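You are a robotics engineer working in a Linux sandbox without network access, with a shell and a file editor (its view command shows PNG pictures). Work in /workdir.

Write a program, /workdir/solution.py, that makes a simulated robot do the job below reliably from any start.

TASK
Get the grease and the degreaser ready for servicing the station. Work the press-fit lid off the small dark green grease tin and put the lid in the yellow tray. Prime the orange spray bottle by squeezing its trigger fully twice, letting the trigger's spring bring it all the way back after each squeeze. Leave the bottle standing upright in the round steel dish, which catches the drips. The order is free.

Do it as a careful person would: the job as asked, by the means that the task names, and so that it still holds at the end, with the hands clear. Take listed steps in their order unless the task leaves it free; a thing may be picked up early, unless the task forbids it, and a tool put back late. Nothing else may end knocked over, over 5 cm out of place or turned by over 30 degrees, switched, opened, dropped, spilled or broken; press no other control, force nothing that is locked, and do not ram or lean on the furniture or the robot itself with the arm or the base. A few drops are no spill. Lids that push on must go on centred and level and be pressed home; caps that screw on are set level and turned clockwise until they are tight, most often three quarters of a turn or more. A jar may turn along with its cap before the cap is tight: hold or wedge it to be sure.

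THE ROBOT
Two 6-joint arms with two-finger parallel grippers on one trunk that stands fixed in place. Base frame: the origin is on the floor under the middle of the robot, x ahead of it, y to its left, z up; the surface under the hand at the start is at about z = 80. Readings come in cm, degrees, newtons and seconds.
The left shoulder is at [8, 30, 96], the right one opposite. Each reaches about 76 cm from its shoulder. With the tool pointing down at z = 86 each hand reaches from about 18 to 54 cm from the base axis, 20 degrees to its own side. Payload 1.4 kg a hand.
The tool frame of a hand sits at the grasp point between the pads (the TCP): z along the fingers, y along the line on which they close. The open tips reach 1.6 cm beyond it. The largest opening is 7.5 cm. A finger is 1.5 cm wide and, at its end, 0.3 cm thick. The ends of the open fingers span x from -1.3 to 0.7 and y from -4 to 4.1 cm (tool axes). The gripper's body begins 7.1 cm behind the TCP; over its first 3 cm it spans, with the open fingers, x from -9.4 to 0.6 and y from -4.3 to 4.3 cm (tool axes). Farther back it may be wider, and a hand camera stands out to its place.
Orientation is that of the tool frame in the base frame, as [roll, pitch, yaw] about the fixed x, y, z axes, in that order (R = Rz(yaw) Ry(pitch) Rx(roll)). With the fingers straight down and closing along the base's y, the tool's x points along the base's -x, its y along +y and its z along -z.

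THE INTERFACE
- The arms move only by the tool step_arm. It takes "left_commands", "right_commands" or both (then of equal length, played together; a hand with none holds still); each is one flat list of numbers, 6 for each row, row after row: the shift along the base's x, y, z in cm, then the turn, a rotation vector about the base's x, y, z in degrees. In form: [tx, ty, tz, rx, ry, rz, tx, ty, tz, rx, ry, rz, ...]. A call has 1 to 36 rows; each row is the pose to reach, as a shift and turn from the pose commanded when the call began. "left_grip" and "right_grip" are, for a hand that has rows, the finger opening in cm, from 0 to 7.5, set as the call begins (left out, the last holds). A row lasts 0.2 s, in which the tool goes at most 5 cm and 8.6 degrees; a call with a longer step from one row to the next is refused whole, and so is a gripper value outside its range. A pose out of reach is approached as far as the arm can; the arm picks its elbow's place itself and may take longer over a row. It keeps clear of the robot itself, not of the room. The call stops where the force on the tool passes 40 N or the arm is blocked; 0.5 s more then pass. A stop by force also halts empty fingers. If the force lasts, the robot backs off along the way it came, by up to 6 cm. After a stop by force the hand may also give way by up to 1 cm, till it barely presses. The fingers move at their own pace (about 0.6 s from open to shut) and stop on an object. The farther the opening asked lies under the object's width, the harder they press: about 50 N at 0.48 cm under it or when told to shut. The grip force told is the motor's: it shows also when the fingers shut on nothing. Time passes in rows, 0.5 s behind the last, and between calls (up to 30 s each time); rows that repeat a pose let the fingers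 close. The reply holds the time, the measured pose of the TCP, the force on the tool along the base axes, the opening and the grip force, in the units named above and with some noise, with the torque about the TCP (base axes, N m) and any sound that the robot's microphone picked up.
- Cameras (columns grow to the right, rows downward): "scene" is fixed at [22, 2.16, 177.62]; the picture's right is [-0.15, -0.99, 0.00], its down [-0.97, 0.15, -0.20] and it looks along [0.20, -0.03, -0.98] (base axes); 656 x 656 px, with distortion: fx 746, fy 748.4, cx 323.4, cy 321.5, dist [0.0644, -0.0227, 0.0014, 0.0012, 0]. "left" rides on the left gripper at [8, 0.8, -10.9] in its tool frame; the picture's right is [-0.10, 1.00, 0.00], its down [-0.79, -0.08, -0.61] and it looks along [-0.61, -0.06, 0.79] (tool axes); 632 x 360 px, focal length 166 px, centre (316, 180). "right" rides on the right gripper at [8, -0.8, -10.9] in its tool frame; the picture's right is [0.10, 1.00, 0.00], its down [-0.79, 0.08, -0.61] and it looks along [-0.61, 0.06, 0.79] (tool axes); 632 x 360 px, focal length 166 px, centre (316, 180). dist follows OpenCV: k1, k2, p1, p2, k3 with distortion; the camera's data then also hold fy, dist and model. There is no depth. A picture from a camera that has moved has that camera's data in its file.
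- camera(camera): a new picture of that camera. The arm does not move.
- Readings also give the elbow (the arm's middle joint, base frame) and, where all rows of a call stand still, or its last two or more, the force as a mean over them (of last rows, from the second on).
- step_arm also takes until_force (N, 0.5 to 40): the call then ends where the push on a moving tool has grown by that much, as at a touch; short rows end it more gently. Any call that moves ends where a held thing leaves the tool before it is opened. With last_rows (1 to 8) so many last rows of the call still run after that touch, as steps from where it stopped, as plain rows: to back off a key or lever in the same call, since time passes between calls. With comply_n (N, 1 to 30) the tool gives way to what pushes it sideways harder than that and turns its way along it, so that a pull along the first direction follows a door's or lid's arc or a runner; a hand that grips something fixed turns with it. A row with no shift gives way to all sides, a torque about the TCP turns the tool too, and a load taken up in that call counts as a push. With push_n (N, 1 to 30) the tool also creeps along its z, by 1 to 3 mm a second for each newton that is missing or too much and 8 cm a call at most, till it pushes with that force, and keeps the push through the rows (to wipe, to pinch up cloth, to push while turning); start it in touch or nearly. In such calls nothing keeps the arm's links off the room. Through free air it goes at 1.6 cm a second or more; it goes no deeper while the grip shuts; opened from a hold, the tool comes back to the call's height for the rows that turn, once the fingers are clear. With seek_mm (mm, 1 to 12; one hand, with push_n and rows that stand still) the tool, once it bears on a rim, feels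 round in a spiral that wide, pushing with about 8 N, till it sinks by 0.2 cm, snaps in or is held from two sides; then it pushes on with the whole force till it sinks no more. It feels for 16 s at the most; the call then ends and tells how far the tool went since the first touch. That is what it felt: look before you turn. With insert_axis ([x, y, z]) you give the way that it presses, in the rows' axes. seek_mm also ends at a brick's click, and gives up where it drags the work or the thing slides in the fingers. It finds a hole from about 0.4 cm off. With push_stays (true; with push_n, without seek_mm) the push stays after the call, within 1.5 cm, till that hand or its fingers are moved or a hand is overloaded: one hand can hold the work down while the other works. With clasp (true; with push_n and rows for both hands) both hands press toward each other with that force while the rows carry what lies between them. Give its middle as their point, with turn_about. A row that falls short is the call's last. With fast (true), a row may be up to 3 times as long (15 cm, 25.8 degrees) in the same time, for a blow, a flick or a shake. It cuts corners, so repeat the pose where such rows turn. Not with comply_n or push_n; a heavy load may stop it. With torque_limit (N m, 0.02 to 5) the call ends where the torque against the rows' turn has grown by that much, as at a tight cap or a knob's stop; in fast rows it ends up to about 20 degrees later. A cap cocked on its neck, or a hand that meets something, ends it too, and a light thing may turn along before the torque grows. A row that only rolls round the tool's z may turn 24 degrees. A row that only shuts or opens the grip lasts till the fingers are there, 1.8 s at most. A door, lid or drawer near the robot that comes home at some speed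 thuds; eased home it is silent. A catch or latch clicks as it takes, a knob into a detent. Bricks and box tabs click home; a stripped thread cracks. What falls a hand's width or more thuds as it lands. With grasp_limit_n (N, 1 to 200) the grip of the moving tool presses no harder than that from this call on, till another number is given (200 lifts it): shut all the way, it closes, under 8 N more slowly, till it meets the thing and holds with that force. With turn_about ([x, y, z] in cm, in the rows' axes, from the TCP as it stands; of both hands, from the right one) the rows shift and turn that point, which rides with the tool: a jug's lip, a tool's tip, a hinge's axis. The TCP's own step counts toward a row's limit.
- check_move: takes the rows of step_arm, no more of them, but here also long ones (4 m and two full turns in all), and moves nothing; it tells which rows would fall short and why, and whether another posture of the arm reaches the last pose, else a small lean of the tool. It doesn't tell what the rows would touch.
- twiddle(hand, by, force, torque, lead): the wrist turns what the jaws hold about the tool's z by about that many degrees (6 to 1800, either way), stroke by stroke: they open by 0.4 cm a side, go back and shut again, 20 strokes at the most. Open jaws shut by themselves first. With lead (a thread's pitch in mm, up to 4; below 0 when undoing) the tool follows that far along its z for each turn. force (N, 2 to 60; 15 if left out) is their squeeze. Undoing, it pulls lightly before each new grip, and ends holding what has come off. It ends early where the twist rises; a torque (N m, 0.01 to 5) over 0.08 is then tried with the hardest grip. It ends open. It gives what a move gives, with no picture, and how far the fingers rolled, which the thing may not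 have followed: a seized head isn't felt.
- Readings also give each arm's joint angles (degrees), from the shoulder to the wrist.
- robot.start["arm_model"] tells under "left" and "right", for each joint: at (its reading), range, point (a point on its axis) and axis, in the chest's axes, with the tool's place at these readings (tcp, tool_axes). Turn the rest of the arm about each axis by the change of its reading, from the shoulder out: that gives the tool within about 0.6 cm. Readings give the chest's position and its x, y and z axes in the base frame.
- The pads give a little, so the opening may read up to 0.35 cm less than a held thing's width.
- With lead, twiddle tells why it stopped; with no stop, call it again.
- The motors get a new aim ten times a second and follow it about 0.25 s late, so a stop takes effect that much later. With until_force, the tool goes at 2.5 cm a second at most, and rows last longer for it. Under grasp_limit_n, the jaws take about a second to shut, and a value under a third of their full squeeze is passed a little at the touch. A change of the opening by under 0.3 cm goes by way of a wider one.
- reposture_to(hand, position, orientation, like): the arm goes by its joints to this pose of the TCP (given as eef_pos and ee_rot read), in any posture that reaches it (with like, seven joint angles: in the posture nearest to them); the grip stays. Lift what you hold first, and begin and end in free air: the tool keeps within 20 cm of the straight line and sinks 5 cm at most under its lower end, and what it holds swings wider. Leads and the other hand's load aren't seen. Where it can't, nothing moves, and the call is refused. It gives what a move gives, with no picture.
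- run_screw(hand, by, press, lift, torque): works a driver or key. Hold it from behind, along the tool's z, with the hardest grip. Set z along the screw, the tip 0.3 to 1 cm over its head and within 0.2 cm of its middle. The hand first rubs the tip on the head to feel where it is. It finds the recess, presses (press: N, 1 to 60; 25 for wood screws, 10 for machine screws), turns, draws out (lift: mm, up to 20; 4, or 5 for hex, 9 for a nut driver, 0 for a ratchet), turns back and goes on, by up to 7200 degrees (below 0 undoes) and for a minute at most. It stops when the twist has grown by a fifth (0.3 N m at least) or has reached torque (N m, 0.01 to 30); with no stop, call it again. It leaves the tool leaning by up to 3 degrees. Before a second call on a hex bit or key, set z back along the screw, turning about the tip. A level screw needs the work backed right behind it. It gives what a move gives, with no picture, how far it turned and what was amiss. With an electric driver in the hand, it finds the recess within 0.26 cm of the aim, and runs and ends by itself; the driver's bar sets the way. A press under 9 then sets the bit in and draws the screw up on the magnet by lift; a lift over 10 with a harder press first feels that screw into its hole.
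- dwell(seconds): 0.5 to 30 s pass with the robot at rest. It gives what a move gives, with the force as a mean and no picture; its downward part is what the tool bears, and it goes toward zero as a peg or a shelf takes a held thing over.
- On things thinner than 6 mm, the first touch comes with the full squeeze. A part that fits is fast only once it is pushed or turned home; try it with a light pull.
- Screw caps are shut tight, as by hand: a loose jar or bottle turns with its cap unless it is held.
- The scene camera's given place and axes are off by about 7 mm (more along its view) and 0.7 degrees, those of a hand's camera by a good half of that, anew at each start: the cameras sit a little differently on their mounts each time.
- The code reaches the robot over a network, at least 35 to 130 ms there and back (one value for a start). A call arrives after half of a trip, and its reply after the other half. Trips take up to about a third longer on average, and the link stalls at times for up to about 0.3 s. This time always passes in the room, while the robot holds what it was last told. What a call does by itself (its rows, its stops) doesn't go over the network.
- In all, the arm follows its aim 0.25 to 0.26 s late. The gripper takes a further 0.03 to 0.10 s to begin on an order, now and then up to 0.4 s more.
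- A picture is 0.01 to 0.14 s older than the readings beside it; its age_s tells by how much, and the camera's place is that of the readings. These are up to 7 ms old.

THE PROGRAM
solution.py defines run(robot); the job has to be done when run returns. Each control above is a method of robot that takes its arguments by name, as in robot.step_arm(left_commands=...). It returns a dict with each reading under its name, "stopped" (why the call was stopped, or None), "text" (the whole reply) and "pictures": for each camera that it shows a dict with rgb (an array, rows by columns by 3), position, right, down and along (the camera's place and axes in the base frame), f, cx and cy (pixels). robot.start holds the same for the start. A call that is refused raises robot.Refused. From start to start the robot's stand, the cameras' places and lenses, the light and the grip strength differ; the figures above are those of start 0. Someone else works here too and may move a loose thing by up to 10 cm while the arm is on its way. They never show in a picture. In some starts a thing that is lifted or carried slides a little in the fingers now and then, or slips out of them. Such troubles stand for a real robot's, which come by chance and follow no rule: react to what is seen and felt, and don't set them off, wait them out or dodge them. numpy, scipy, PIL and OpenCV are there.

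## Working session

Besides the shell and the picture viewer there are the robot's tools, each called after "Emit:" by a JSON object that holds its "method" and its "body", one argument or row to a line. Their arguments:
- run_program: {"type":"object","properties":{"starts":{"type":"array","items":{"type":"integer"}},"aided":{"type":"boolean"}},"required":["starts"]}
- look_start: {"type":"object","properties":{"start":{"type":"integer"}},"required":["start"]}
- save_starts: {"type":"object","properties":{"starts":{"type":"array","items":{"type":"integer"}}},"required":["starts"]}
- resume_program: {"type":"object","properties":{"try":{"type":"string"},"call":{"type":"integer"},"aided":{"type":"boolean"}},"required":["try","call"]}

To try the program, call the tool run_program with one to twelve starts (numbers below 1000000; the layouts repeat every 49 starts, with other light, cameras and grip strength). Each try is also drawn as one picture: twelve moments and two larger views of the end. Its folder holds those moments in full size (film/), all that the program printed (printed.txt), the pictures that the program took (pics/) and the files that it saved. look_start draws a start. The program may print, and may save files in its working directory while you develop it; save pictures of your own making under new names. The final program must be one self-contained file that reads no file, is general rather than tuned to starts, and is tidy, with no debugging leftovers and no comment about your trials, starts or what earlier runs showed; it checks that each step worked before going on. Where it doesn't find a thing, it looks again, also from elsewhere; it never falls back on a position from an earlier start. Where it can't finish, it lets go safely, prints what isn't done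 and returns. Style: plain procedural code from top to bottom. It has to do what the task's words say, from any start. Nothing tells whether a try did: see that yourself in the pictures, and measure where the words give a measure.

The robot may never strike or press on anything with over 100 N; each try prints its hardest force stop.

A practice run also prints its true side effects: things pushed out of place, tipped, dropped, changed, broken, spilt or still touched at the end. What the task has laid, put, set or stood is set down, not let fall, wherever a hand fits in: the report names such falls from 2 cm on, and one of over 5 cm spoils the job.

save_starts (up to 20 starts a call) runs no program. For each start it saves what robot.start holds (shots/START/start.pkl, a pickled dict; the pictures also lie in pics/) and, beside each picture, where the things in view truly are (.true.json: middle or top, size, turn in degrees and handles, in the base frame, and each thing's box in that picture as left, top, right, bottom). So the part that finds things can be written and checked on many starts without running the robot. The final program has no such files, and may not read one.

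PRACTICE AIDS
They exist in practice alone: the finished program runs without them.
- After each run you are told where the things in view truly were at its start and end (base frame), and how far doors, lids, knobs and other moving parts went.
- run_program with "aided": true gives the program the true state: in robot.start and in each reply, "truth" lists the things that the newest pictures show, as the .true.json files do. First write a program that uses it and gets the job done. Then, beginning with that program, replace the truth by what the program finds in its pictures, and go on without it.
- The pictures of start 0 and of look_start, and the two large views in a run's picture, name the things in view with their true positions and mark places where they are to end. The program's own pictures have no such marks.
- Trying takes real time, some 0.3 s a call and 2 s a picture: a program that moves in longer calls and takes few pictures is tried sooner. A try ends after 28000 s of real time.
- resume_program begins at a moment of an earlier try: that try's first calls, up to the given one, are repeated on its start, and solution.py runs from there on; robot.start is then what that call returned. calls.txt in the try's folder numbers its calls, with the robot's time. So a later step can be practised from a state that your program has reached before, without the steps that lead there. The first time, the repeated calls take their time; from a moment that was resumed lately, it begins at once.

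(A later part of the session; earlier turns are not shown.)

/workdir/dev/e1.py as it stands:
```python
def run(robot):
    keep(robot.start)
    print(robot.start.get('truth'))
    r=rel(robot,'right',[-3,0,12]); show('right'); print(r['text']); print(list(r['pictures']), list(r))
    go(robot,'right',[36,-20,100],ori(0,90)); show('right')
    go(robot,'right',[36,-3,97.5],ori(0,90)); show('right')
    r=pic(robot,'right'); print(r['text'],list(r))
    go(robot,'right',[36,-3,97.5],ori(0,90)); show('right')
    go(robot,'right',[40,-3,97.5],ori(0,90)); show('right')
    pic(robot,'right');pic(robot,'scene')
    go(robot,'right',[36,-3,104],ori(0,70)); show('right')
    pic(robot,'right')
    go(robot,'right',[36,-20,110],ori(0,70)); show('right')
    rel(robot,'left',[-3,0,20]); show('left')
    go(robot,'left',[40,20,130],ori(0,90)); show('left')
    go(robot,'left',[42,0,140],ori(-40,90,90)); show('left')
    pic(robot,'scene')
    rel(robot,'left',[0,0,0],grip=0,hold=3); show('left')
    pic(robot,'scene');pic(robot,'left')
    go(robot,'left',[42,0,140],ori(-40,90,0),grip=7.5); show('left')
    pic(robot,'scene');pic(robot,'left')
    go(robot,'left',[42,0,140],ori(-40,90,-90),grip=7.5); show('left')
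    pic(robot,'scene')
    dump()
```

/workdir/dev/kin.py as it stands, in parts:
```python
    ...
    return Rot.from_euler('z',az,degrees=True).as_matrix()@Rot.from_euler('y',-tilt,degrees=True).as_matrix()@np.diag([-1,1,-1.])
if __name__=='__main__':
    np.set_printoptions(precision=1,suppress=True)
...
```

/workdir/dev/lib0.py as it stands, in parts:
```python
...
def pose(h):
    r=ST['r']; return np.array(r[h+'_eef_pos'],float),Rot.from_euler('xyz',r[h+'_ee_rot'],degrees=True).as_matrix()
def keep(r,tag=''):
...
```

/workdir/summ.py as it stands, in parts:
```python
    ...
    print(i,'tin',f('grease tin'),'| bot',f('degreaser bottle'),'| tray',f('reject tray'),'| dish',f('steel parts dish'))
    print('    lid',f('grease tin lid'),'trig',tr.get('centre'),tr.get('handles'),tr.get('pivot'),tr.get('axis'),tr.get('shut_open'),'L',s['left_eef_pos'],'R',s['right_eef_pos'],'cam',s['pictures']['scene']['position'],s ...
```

View /workdir/runs/003_start0/film.png

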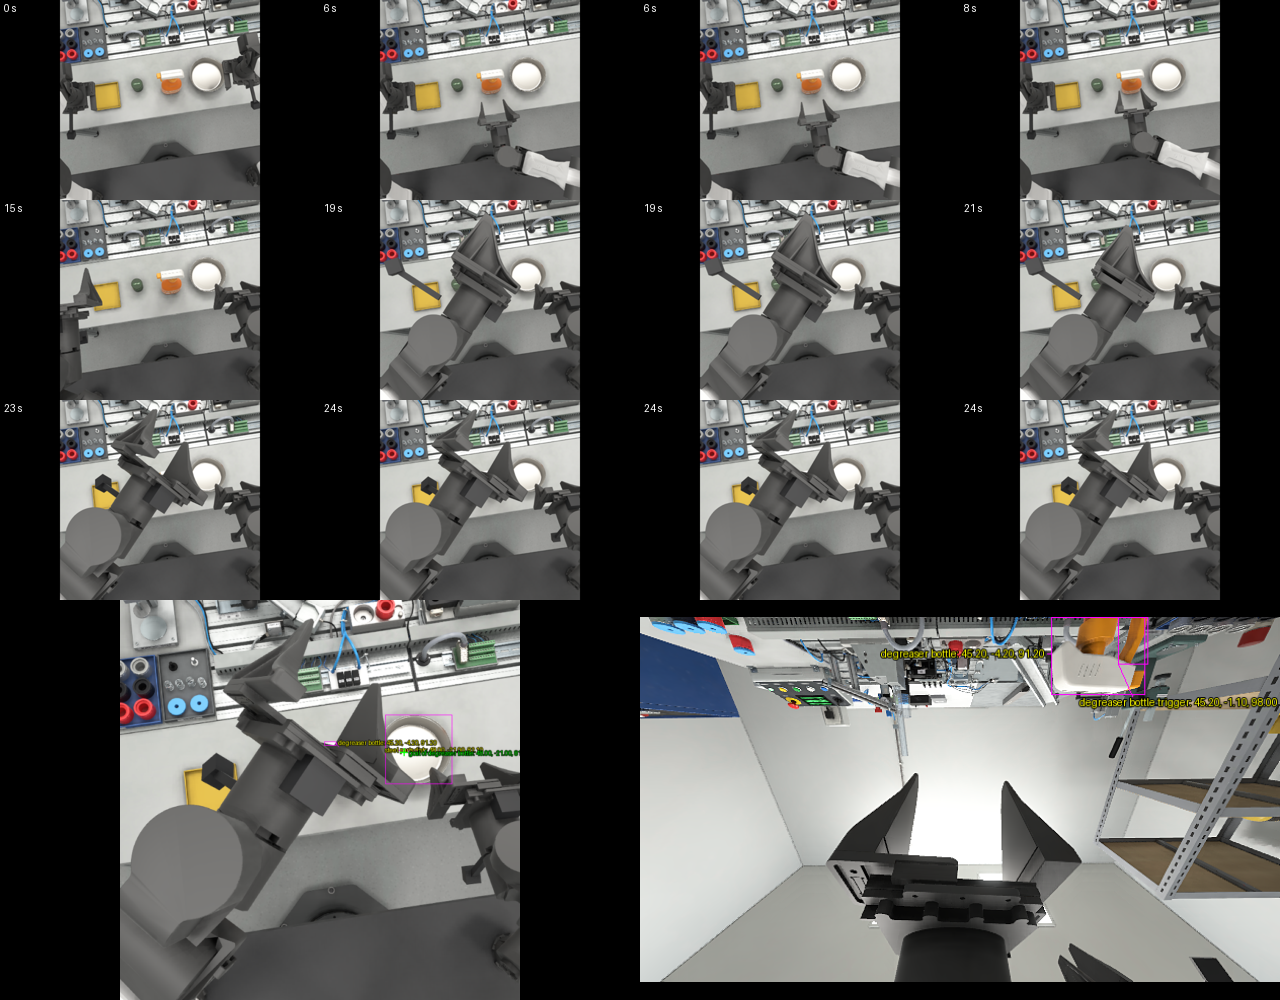

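```bash
cd /workdir/dev && cat > ut.py <<'E'
import numpy as np,cv2,pickle
from scipy.spatial.transform import Rotation as Rot
np.set_printoptions(precision=2,suppress=True,linewidth=200)
def proj(c,P):
    P=np.asarray(P,float)-c['position']
    z=P@c['along']; x=P@c['right']/z; y=P@c['down']/z
    if 'dist' in c:
        k1,k2,p1,p2,k3=c['dist']; r2=x*x+y*y; g=1+k1*r2+k2*r2*r2+k3*r2**3
        x,y=x*g+2*p1*x*y+p2*(r2+2*x*x),y*g+p1*(r2+2*y*y)+2*p2*x*y
    return np.stack([x*c['f']+c['cx'],y*c.get('fy',c['f'])+c['cy']],-1)
def pose(r,h): return np.array(r[h+'_eef_pos'],float),Rot.from_euler('xyz',r[h+'_ee_rot'],degrees=True).as_matrix()
def rect(c,O,U,V,ur,vr,s=30,grid=1):
    us=np.arange(*ur,1/s); vs=np.arange(*vr,1/s)[::-1]
    A,B=np.meshgrid(us,vs)
    uv=proj(c,np.array(O)+A[...,None]*np.array(U)+B[...,None]*np.array(V)).astype('f4')
    im=cv2.remap(c['rgb'],uv[...,0],uv[...,1],cv2.INTER_CUBIC)
    o=im.copy()
    for u in range(int(np.ceil(ur[0])),int(ur[1])+1,grid):
        x=int((u-ur[0])*s); cv2.line(o,(x,0),(x,im.shape[0]),(0,255,255),1); cv2.putText(im,str(u),(x+2,12),0,.4,(255,0,0),1)
    for v in range(int(np.ceil(vr[0])),int(vr[1])+1,grid):
        y=int((vr[1]-v)*s); cv2.line(o,(0,y),(im.shape[1],y),(0,255,255),1); cv2.putText(im,str(v),(2,y-2),0,.4,(255,0,0),1)
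    return cv2.addWeighted(im,.8,o,.2,0)
def save(im,n='/workdir/z.png'): cv2.imwrite(n,np.ascontiguousarray(im[...,::-1]))
def load(run):
    import glob
    return pickle.load(open(glob.glob(f'/workdir/runs/{run}*/log.pkl')[0],'rb'))
def pics(L):
    last=None
    for t,r in L:
        if 'time_s' in r: last=r
        for n,c in r.get('pictures',{}).items(): yield t,n,c,last,r
E
python3 - <<'E'
from ut import *
L=load('003'); Ps=list(pics(L))
for i,p in enumerate(Ps): print(i,p[1],p[3]['time_s'])
t,n,c,r,_=Ps[8]; P,R=pose(r,'left')
c=dict(c); c['rgb']=(255*(c['rgb']/255.)**.55).astype('u1')
a=rect(c,P,R[:,0],-R[:,2],(-14,12),(-4,24),s=32)
save(a)
save(np.vstack([cv2.resize(Ps[i][2]['rgb'],None,fx=2,fy=2,interpolation=cv2.INTER_CUBIC) for i in (3,4)]),'/workdir/z2.png')
E
```

```text
0 scene 0.0
1 right 0.0
2 left 0.0
3 right 6.1
4 right 7.7
5 scene 7.7
6 right 9.0
7 scene 18.7
8 scene 20.5
9 left 20.5
10 scene 22.9
11 left 22.9
12 scene 23.9
```

View /workdir/z.png

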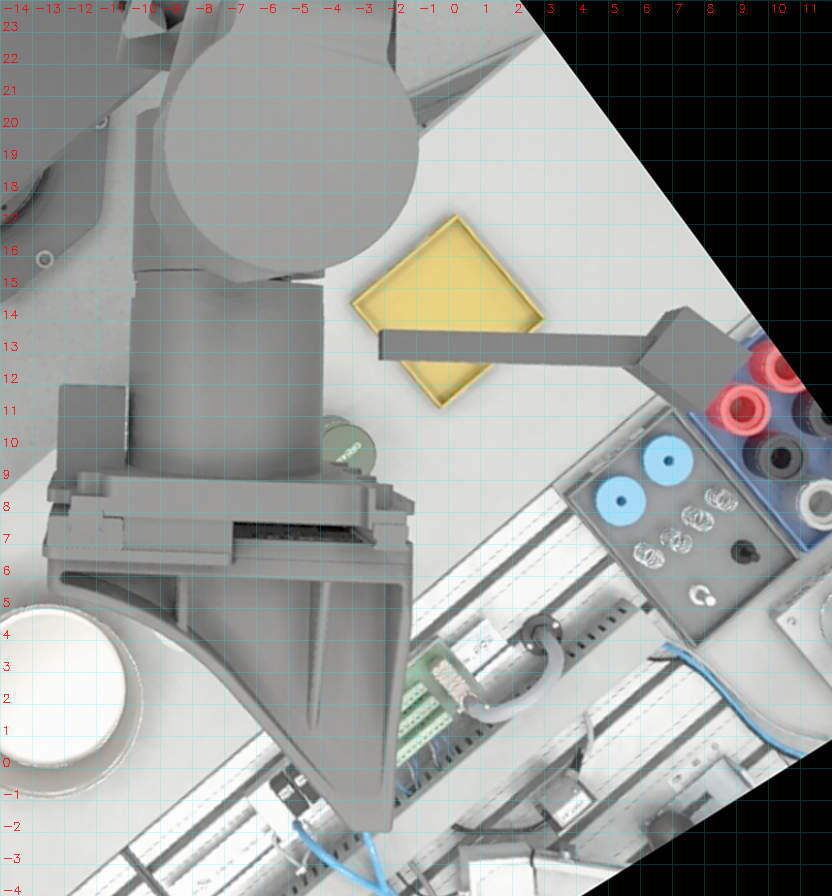

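View /workdir/z2.png

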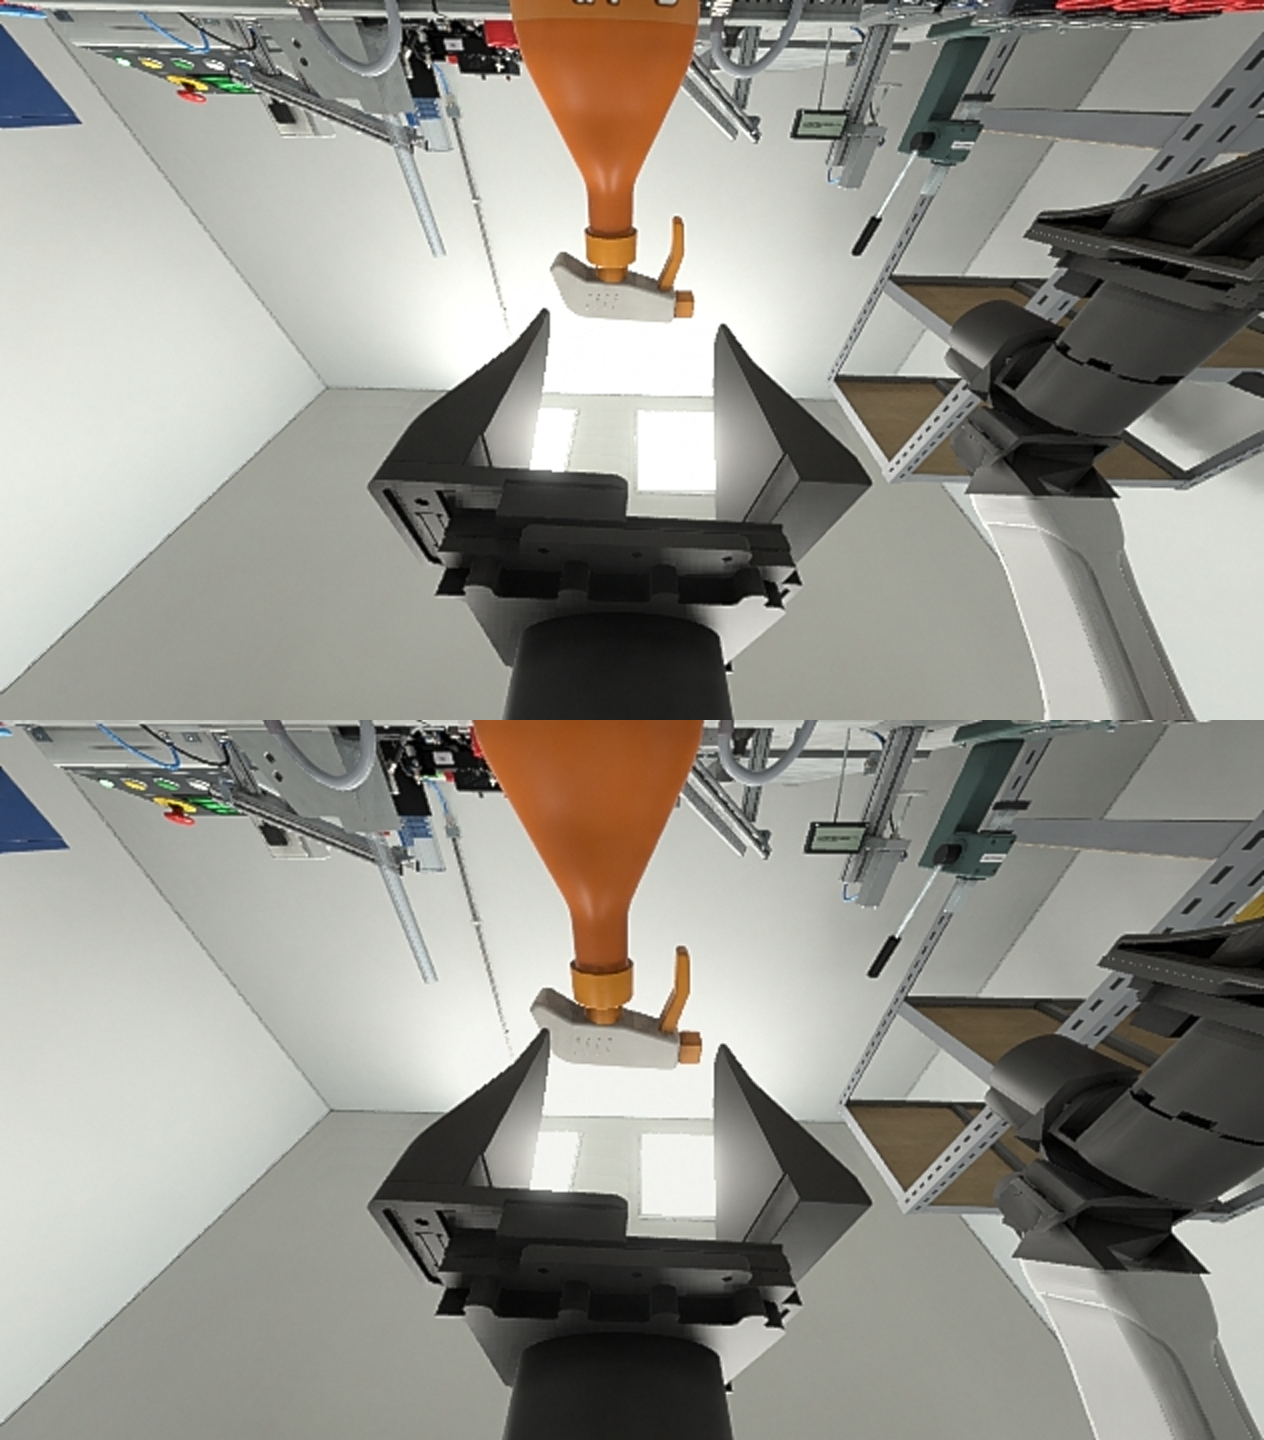

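```bash
cd /workdir/dev && python3 - <<'E'
from ut import *
L=load('003'); Ps=list(pics(L))
ims=[]
for i in (3,4,6):
    t,n,c,r,rr=Ps[i]
    ims.append(rect(c,[45.2,-4.2,80],[0,1,0],[0,0,1],(-7,7),(7,25),s=44))
    print([x for x in rr['truth'] if 'bottle' in x['name']] if isinstance(rr['truth'],list) else rr['truth'])
    print({k:v for k,v in c.items() if k!='rgb'})
    P,R=pose(r,'right'); print(R.T@(c['position']-P),R.T@c['right'],R.T@c['down'],R.T@c['along'])
    print(proj(c,[[45.2,-1.5,100.3],[45.2,-.4,97.5]]))
save(np.hstack(ims))
E
```

```text
[{'name': 'degreaser bottle trigger', 'centre': [45.2, -1.1, 98.0], 'handles': [[45.2, -0.4, 97.5]], 'moves': 'turns', 'axis': [-1.0, 0.0, 0.0], 'pivot': [45.2, -1.5, 100.3], 'now': -0.0, 'shut_open': [0.0, 20.0]}, {'name': 'degreaser bottle', 'centre': [45.2, -4.2, 91.2], 'size': [9.9, 5.2, 22.5], 'yaw': -90.0, 'tilt': 0, 'foot_top_z': [80.0, 102.5]}]
{'position': array([24.84, -4.25, 89.2 ]), 'right': array([-0.01,  0.99, -0.11]), 'down': array([-0.61,  0.08,  0.79]), 'along': array([0.79, 0.07, 0.61]), 'f': 165.5, 'cx': 316.0, 'cy': 180.0, 'age_s': 0.048}
[  8.    -0.78 -10.98] [ 0.1  1.  -0. ] [-0.79  0.08 -0.61] [-0.61  0.06  0.79]
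[[326.11 154.69]
 [337.7  136.47]]
[{'name': 'degreaser bottle trigger', 'centre': [45.2, -1.1, 98.0], 'handles': [[45.2, -0.4, 97.5]], 'moves': 'turns', 'axis': [-1.0, 0.0, 0.0], 'pivot': [45.2, -1.5, 100.3], 'now': -0.0, 'shut_open': [0.0, 20.0]}, {'name': 'degreaser bottle', 'centre': [45.2, -4.2, 91.2], 'size': [9.9, 5.2, 22.5], 'yaw': -90.0, 'tilt': 0, 'foot_top_z': [80.0, 102.5]}]
{'position': array([28.9 , -3.85, 89.68]), 'right': array([ 0.01,  1.  , -0.1 ]), 'down': array([-0.61,  0.08,  0.79]), 'along': array([0.79, 0.05, 0.61]), 'f': 165.5, 'cx': 316.0, 'cy': 180.0, 'age_s': 0.019}
[  8.02  -0.76 -11.  ] [ 0.1  1.  -0. ] [-0.79  0.08 -0.61] [-0.61  0.06  0.79]
[[327.9  167.69]
 [341.65 146.94]]
[{'name': 'degreaser bottle trigger', 'centre': [45.2, -1.1, 98.0], 'handles': [[45.2, -0.4, 97.5]], 'moves': 'turns', 'axis': [-1.0, 0.0, 0.0], 'pivot': [45.2, -1.5, 100.3], 'now': -0.0, 'shut_open': [0.0, 20.0]}, {'name': 'degreaser bottle', 'centre': [45.2, -4.2, 91.2], 'size': [9.9, 5.2, 22.5], 'yaw': -90.0, 'tilt': 0, 'foot_top_z': [80.0, 102.5]}]
{'position': array([23.15, -3.74, 99.45]), 'right': array([-0.03,  0.99, -0.11]), 'down': array([-0.3 ,  0.1 ,  0.95]), 'along': array([0.95, 0.07, 0.3 ]), 'f': 165.5, 'cx': 316.0, 'cy': 180.0, 'age_s': 0.033}
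[  8.06  -0.79 -10.99] [ 0.1  1.  -0. ] [-0.79  0.08 -0.61] [-0.61  0.06  0.79]
[[326.56 136.62]
 [338.25 114.63]]
```

View /workdir/z.png

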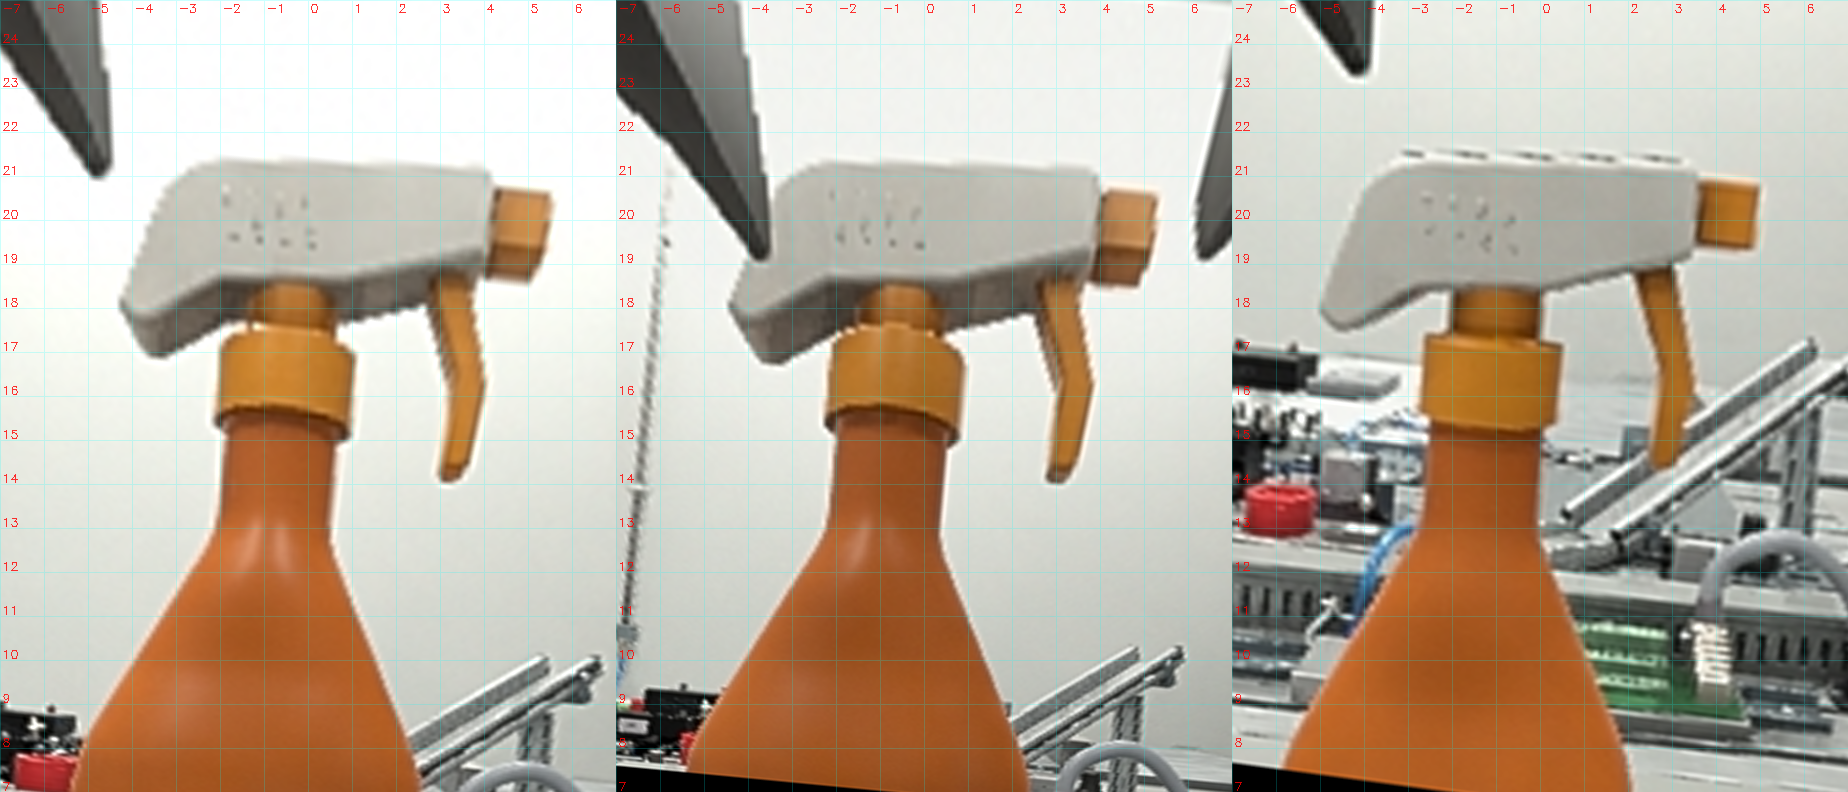

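```bash
cd /workdir/dev && python3 - <<'E'
from ut import *
ims=[]
for i in range(40):
    s=pickle.load(open(f'/workdir/shots/{i}/start.pkl','rb'))
    for h in ('left','right'):
        c=s['pictures'][h]; P,R=pose(s,h)
        if i<8 : print(i,h,c['rgb'].shape,c['f'],c['cx'],c['cy'],'dist' in c,R.T@(c['position']-P),R.T@c['along'],s[h+'_gripper_width'])
        if i in(1,2,3,4,7,9): ims.append(c['rgb'])
print(set((pickle.load(open(f'/workdir/shots/{i}/start.pkl','rb'))['pictures'][h]['rgb'].shape,'dist' in pickle.load(open(f'/workdir/shots/{i}/start.pkl','rb'))['pictures'][h]) for i in range(40) for h in('left','right')))
print(sorted(pickle.load(open(f'/workdir/shots/{i}/start.pkl','rb'))['pictures']['left']['f'] for i in range(40)))
save(np.vstack([np.hstack(ims[j*3:j*3+3]) for j in range(4)]))
E
```

```text
0 left (360, 632, 3) 165.5 316.0 180.0 False [  7.99   0.79 -10.9 ] [-0.61 -0.06  0.79] 7.48
0 right (360, 632, 3) 165.5 316.0 180.0 False [  8.07  -0.8  -10.95] [-0.61  0.06  0.79] 7.5
1 left (360, 632, 3) 165.5 316.0 180.0 False [  7.98   0.87 -10.87] [-0.61 -0.06  0.79] 7.51
1 right (360, 632, 3) 165.5 316.0 180.0 False [  7.96  -0.71 -10.92] [-0.61  0.06  0.79] 7.49
2 left (360, 632, 3) 165.5 316.0 180.0 False [  8.04   0.84 -10.87] [-0.61 -0.06  0.79] 7.51
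2 right (360, 632, 3) 165.5 316.0 180.0 False [  7.98  -0.71 -10.93] [-0.61  0.06  0.79] 7.5
3 left (360, 632, 3) 165.5 316.0 180.0 False [  7.97   0.8  -10.85] [-0.61 -0.06  0.79] 7.48
3 right (360, 632, 3) 165.5 316.0 180.0 False [  7.93  -0.72 -10.86] [-0.61  0.06  0.79] 7.52
4 left (360, 632, 3) 165.5 316.0 180.0 False [  8.     0.77 -10.85] [-0.61 -0.06  0.79] 7.51
4 right (360, 632, 3) 165.5 316.0 180.0 False [  7.9   -0.83 -10.95] [-0.61  0.06  0.79] 7.51
5 left (360, 632, 3) 165.5 316.0 180.0 False [  7.98   0.72 -10.84] [-0.61 -0.06  0.79] 7.53
5 right (360, 632, 3) 165.5 316.0 180.0 False [  7.98  -0.87 -10.91] [-0.61  0.06  0.79] 7.49
6 left (360, 632, 3) 165.5 316.0 180.0 False [  7.97   0.81 -10.86] [-0.61 -0.06  0.79] 7.51
6 right (360, 632, 3) 165.5 316.0 180.0 False [  7.93  -0.74 -10.93] [-0.61  0.06  0.79] 7.5
7 left (360, 632, 3) 165.5 316.0 180.0 False [  8.     0.78 -10.85] [-0.61 -0.06  0.79] 7.49
7 right (360, 632, 3) 165.5 316.0 180.0 False [  8.07  -0.84 -10.92] [-0.61  0.06  0.79] 7.51
{((360, 632, 3), False)}
[165.5, 165.5, 165.5, 165.5, 165.5, 165.5, 165.5, 165.5, 165.5, 165.5, 165.5, 165.5, 165.5, 165.5, 165.5, 165.5, 165.5, 165.5, 165.5, 165.5, 165.5, 165.5, 165.5, 165.5, 165.5, 165.5, 165.5, 165.5, 165.5, 165.5, 165.5, 165.5, 165.5, 165.5, 165.5, 165.5, 165.5, 165.5, 165.5, 165.5]
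```

View /workdir/z.png

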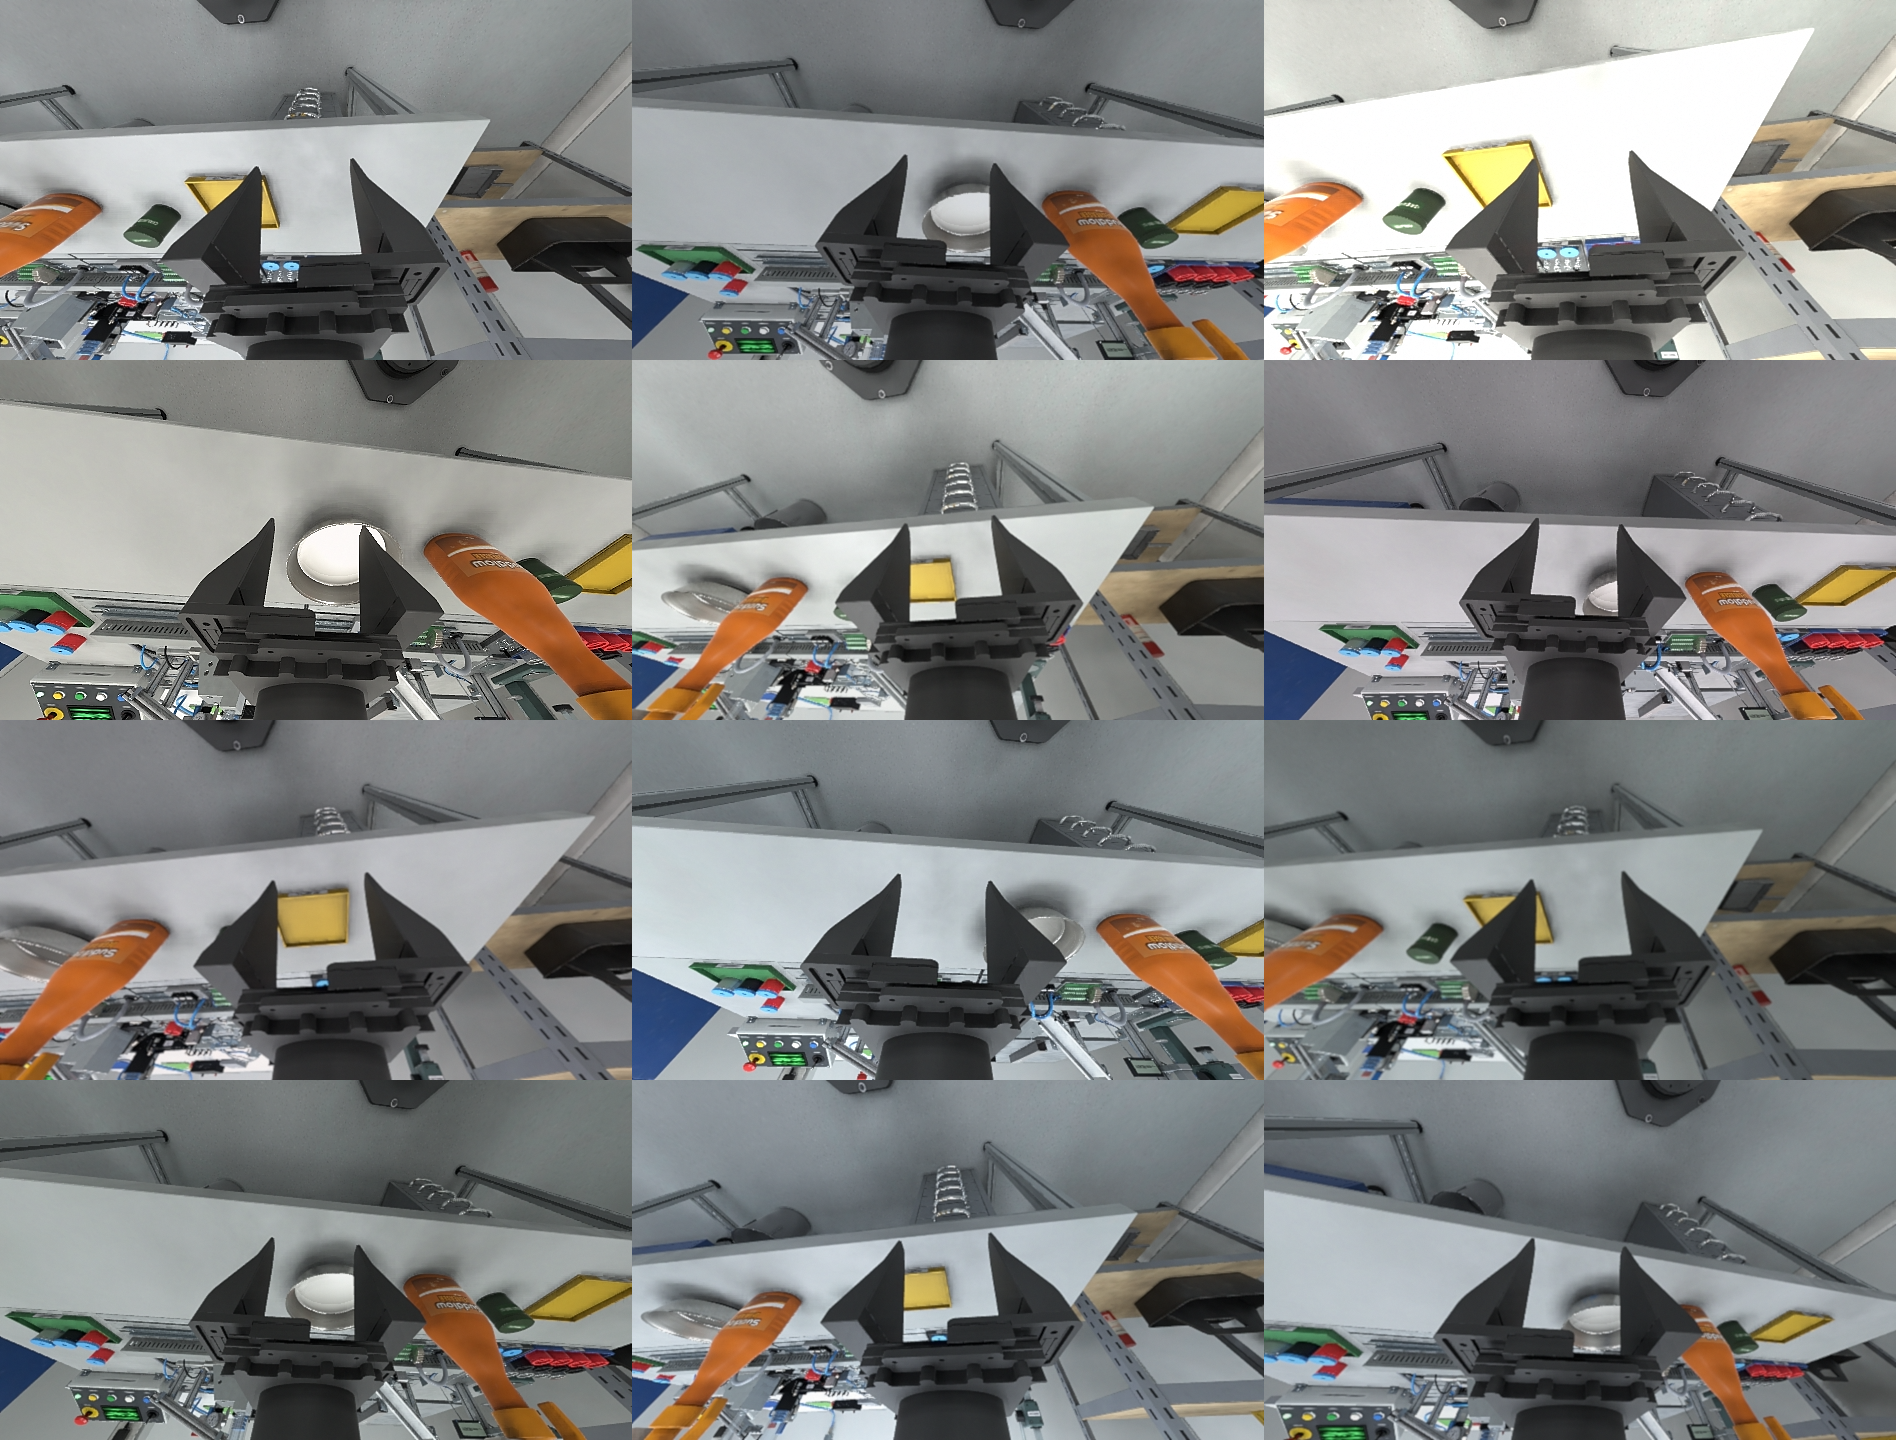

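```bash
cd /workdir/dev && python3 - <<'E'
from ut import *
def toolcam(c,P,R):
    d=dict(c); d['position']=R.T@(c['position']-P)
    for k in('right','down','along'): d[k]=R.T@c[k]
    return d
acc={}
tips={'left':[],'right':[]}
for i in range(40):
    s=pickle.load(open(f'/workdir/shots/{i}/start.pkl','rb'))
    for h in ('left','right'):
        c=toolcam(s['pictures'][h],*pose(s,h))
        acc.setdefault(h,[]).append(c)
for h in acc:
    print(h,[np.round(np.mean([c[k] for c in acc[h]],0),4).tolist() for k in('position','right','down','along')],np.std([c['position'] for c in acc[h]],0))
ims=[]
for h,i in(('left',0),('right',0)):
    c=dict(acc[h][i]); c['rgb']=(255*(c['rgb']/255.)**.6).astype('u1')
    ims.append(rect(c,[0.6,0,0],[0,1,0],[0,0,1],(-9,9),(-8,4),s=50))
save(np.hstack(ims))
E
```

```text
left [[8.0013, 0.7951, -10.8582], [-0.0971, 0.9953, -0.0001], [-0.7871, -0.0768, -0.612], [-0.6091, -0.0594, 0.7908]] [0.04 0.03 0.03]
right [[8.0032, -0.7719, -10.9294], [0.0979, 0.9952, 0.0001], [-0.787, 0.0774, -0.6121], [-0.6092, 0.0598, 0.7908]] [0.07 0.06 0.02]
```

View /workdir/z.png

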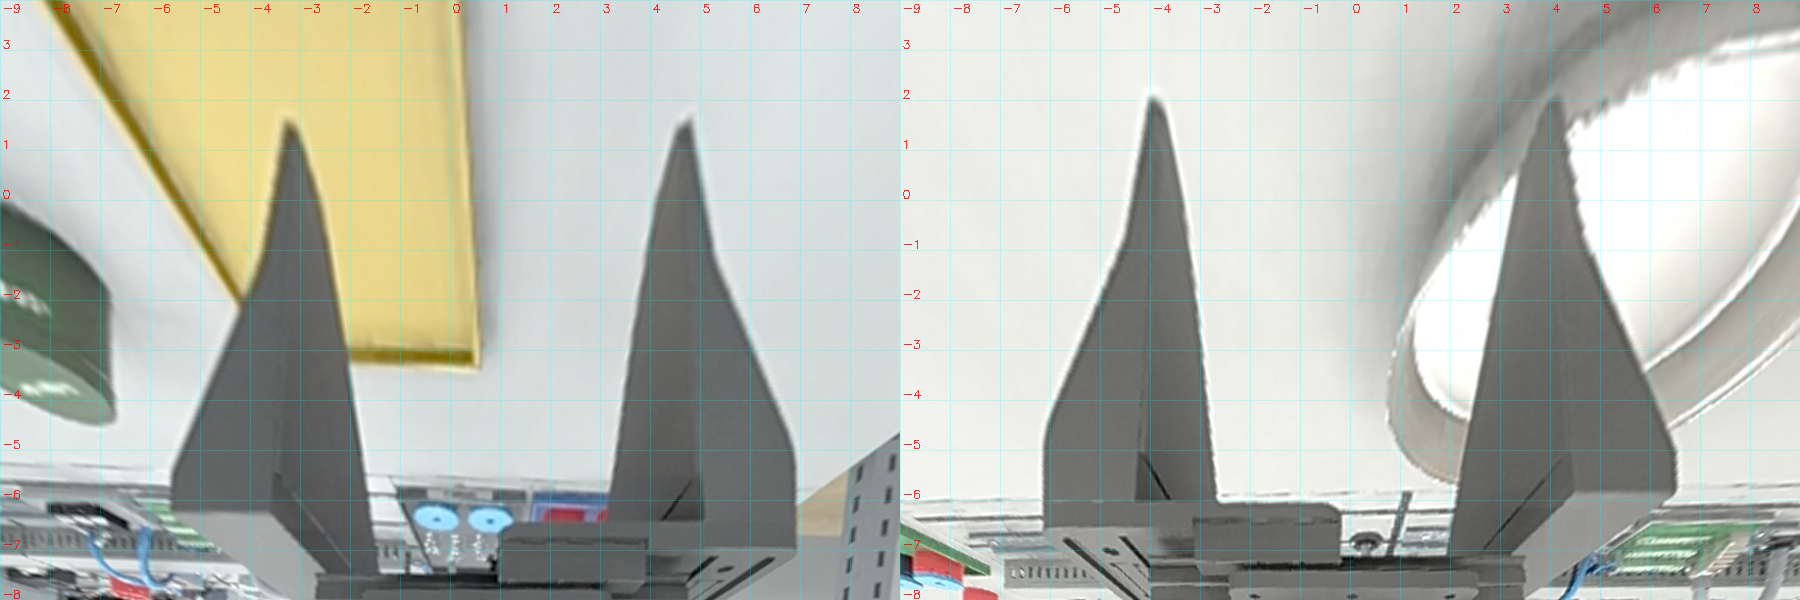

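```bash
cd /workdir/dev && cat > vis.py <<'E'
import cv2
import numpy as np
from scipy.ndimage import map_coordinates
from scipy.optimize import least_squares
from scipy.spatial.transform import Rotation

def turn(v):
    return Rotation.from_rotvec(np.asarray(v,float), degrees=True).as_matrix()

def project(cam, points):
    rel = np.asarray(points, float) - cam["position"]
    depth = np.maximum(rel @ cam["along"], 0.5)
    x, y = rel @ cam["right"] / depth, rel @ cam["down"] / depth
    if "dist" in cam:
        k1, k2, p1, p2, k3 = cam["dist"]
        r2 = np.minimum(x * x + y * y, 1.0)
        gain = 1 + r2 * (k1 + r2 * (k2 + r2 * k3))
        x, y = (x * gain + 2 * p1 * x * y + p2 * (r2 + 2 * x * x),
                y * gain + 2 * p2 * x * y + p1 * (r2 + 2 * y * y))
    return np.stack([x * cam["f"] + cam["cx"] - 0.5, y * cam.get("fy", cam["f"]) + cam["cy"] - 0.5], -1)

def sample(image, pixels):
    return cv2.remap(image, pixels[..., 0].astype("f4"), pixels[..., 1].astype("f4"), cv2.INTER_LINEAR)

def edge_offsets(cam, mask, pixels, normals, reach):
    """Distance along each normal to the nearest place where the mask ends (NaN where it does not)."""
    steps = np.arange(-reach - 2, reach + 2.01, 0.5)
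    track = pixels[:, None] + steps[:, None] * normals[:, None]
    inside = sample(mask.astype("f4"), track) > 0.5
    ends = inside[:, 3:-5] & inside[:, 1:-7] & ~inside[:, 4:-4] & ~inside[:, 7:-1]
    middles = steps[3:-5] + 0.25
    coarse = middles[np.argmin(np.where(ends, np.abs(middles), 99), 1)]
    fine = coarse[:, None] + np.arange(-2.25, 2.3, 0.5)
    colours = sample(cam["rgb"].astype("f4"), pixels[:, None] + fine[..., None] * normals[:, None])
    change = np.linalg.norm(np.diff(colours, axis=1), axis=2) ** 2 + 1e-6
    offsets = (change * (fine[:, 1:] - 0.25)).sum(1) / change.sum(1)
    return np.where(ends.any(1), offsets, np.nan)
E
cat > fing.py <<'E'
from ut import load,pose,save,pickle,np,cv2
from vis import *
CAM={}
def toolcam(c,h):
    s=1 if h=='left' else -1
    d=dict(c); d['position']=np.array([8,.79*s,-10.9]); d['right']=np.array([-.0975*s,.9952,0]); d['down']=np.array([-.787,-.077*s,-.612]); d['along']=np.array([-.6091,-.0596*s,.7908]); return d
def edges(sh,w):
    # returns pts, tangent, inside ref
    tipx,t0,zb,tb,t5,i0,i1,i2=sh
    out=[]
    for s in(-1,1):
        A=np.array([tipx,s*(w/2+t0),1.6]);B=np.array([.6,s*(w/2+tb),zb]);C=np.array([.6,s*(w/2+t5),-5.0])
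        D=np.array([-.7,s*(w/2+i0),1.6]);E=np.array([-2.1,s*(w/2+i1),-.3]);F=np.array([-5.5,s*(w/2+i2),-4.3])
        for a,b,n,sg,lo,hi in((A,B,10,s,.15,.95),(B,C,14,s,.05,.9),(D,E,7,-s,.1,1),(E,F,7,-s,.1,.7)):
            for t in np.linspace(lo,hi,n): out.append((a+(b-a)*t,b-a,sg))
        for dy in (.06,.1,.14): out.append((np.array([tipx,s*(w/2+dy),1.6]),np.array([0,1.,0]),0))
    return np.array([o[0] for o in out]),np.array([o[1] for o in out]),np.array([o[2] for o in out])
def normals(c,X,T,sg):
    p=project(c,X); t=project(c,X+.01*T)-p; t/=np.linalg.norm(t,axis=1)[:,None]
    n=np.c_[t[:,1],-t[:,0]]
    f=np.where(sg==0,-np.sign(n[:,1]),np.sign(n[:,0])*sg)
    return p,n*f[:,None]
def dark(c):
    im=cv2.GaussianBlur(c['rgb'],(0,0),.7).astype('f4'); v=im.max(2)
    body=np.median(v[280:320,270:360])
    return v<body*1.5+12,body
def calib(c,sh,w):
    m,b=dark(c)
    X,T,sg=edges(sh,w)
    p,n=normals(c,X,T,sg)
    g=np.stack(np.meshgrid(*[np.arange(-1.2,1.21,.15)]*3),-1).reshape(-1,3)
    pp=project(c,X[None]+g[:,None]); mf=cv2.GaussianBlur(m.astype('f4'),(0,0),1)
    sc=(sample(mf,pp-2*n)-sample(mf,pp+2*n)).mean(1); d=g[np.argmax(sc)]
    for reach in(3,2):
        p,n=normals(c,X+d,T,sg); o=edge_offsets(c,m,p,n,reach); ok=np.isfinite(o); q=p+n*o[:,None]
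        r=least_squares(lambda d:np.r_[((project(c,X+d)-q)*n).sum(1)[ok],d/2],d,loss='cauchy',f_scale=.5); d=r.x
    return d,ok,q,n,np.sqrt(np.mean(r.fun[:-3]**2)),b
if __name__=='__main__':
    cs=[]
    for i in range(40):
        s=pickle.load(open(f'/workdir/shots/{i}/start.pkl','rb'))
        for h in('left','right'): cs.append(toolcam(s['pictures'][h],h))
    sh=np.array([.6,.2,-1.1,.62,2.3,0,0.05,.2])
    for it in range(4):
        R=[calib(c,sh,7.5) for c in cs]
        D=np.array([r[0] for r in R]); print(it,sh,'mean',D.mean(0),'std',D.std(0),'rms',np.mean([r[4] for r in R]),'ok',np.min([r[1].mean() for r in R]),np.mean([r[1].mean() for r in R]))
        def res(x):
            X,_,_=edges(x[:8],7.5)
            return np.concatenate([((project(c,X+r[0]+x[8:])-r[2])*r[3]).sum(1)[r[1]] for c,r in zip(cs,R)]+[(x[8:]+D.mean(0))*30,[(x[0]-.6)*300]])
        sh=least_squares(res,np.r_[sh,0,0,0],loss='soft_l1').x[:8]
    print(np.round(sh,3))
    ims=[]
    for k in np.argsort([r[1].mean() for r in R])[:8]:
        c=cs[k];r=R[k];im=cv2.resize(c['rgb'][130:270,180:450],None,fx=3,fy=3,interpolation=cv2.INTER_CUBIC)
        for p,o in zip(project(c,edges(sh,7.5)[0]+r[0]),r[1]): cv2.circle(im,tuple(((p+.5-[180,130])*3).astype(int)),1,(0,255,0) if o else (255,0,0),-1)
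        ims.append(im); print(k,r[0],r[1].mean(),r[4],r[5])
    save(np.vstack([np.hstack(ims[j*2:j*2+2]) for j in range(3)]))
E
python3 fing.py
```

```text
0 [ 0.6   0.2  -1.1   0.62  2.3   0.    0.05  0.2 ] mean [ 0.07 -0.04 -0.02] std [0.38 0.27 0.4 ] rms 0.39419354660896444 ok 0.7926829268292683 0.9403963414634149
1 [ 0.6   0.23 -1.04  0.7   2.37  0.03  0.    0.2 ] mean [ 0.04 -0.04 -0.17] std [0.38 0.27 0.41] rms 0.25067441406550356 ok 0.8170731707317073 0.9620426829268294
2 [ 0.6   0.24 -1.05  0.72  2.38  0.03  0.    0.2 ] mean [ 0.03 -0.04 -0.17] std [0.38 0.27 0.41] rms 0.2462880687216038 ok 0.8170731707317073 0.9623475609756097
3 [ 0.6   0.25 -1.05  0.72  2.38  0.03  0.    0.21] mean [ 0.03 -0.04 -0.16] std [0.38 0.27 0.41] rms 0.2462704836544539 ok 0.8170731707317073 0.9617378048780487
[ 0.6   0.25 -1.05  0.72  2.38  0.03  0.01  0.21]
53 [-0.14 -0.54  0.15] 0.8170731707317073 0.22401361169452993 37.0
29 [-0.09 -0.06  0.15] 0.8292682926829268 0.2950486634724054 36.0
72 [ 0.21  0.03 -0.12] 0.9024390243902439 0.1684381073028318 32.0
38 [ 0.1  -0.54  0.  ] 0.9146341463414634 0.23635702221944868 35.0
46 [-0.67 -0.21  0.46] 0.9146341463414634 0.16101660836649667 34.0
17 [-0.45  0.12  0.18] 0.9146341463414634 0.16968899741443355 45.0
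70 [-0.24 -0.26  0.48] 0.9146341463414634 0.40260971930140954 33.0
20 [-0.54  0.22 -0.1 ] 0.926829268292683 0.21228664545789236 46.0
```

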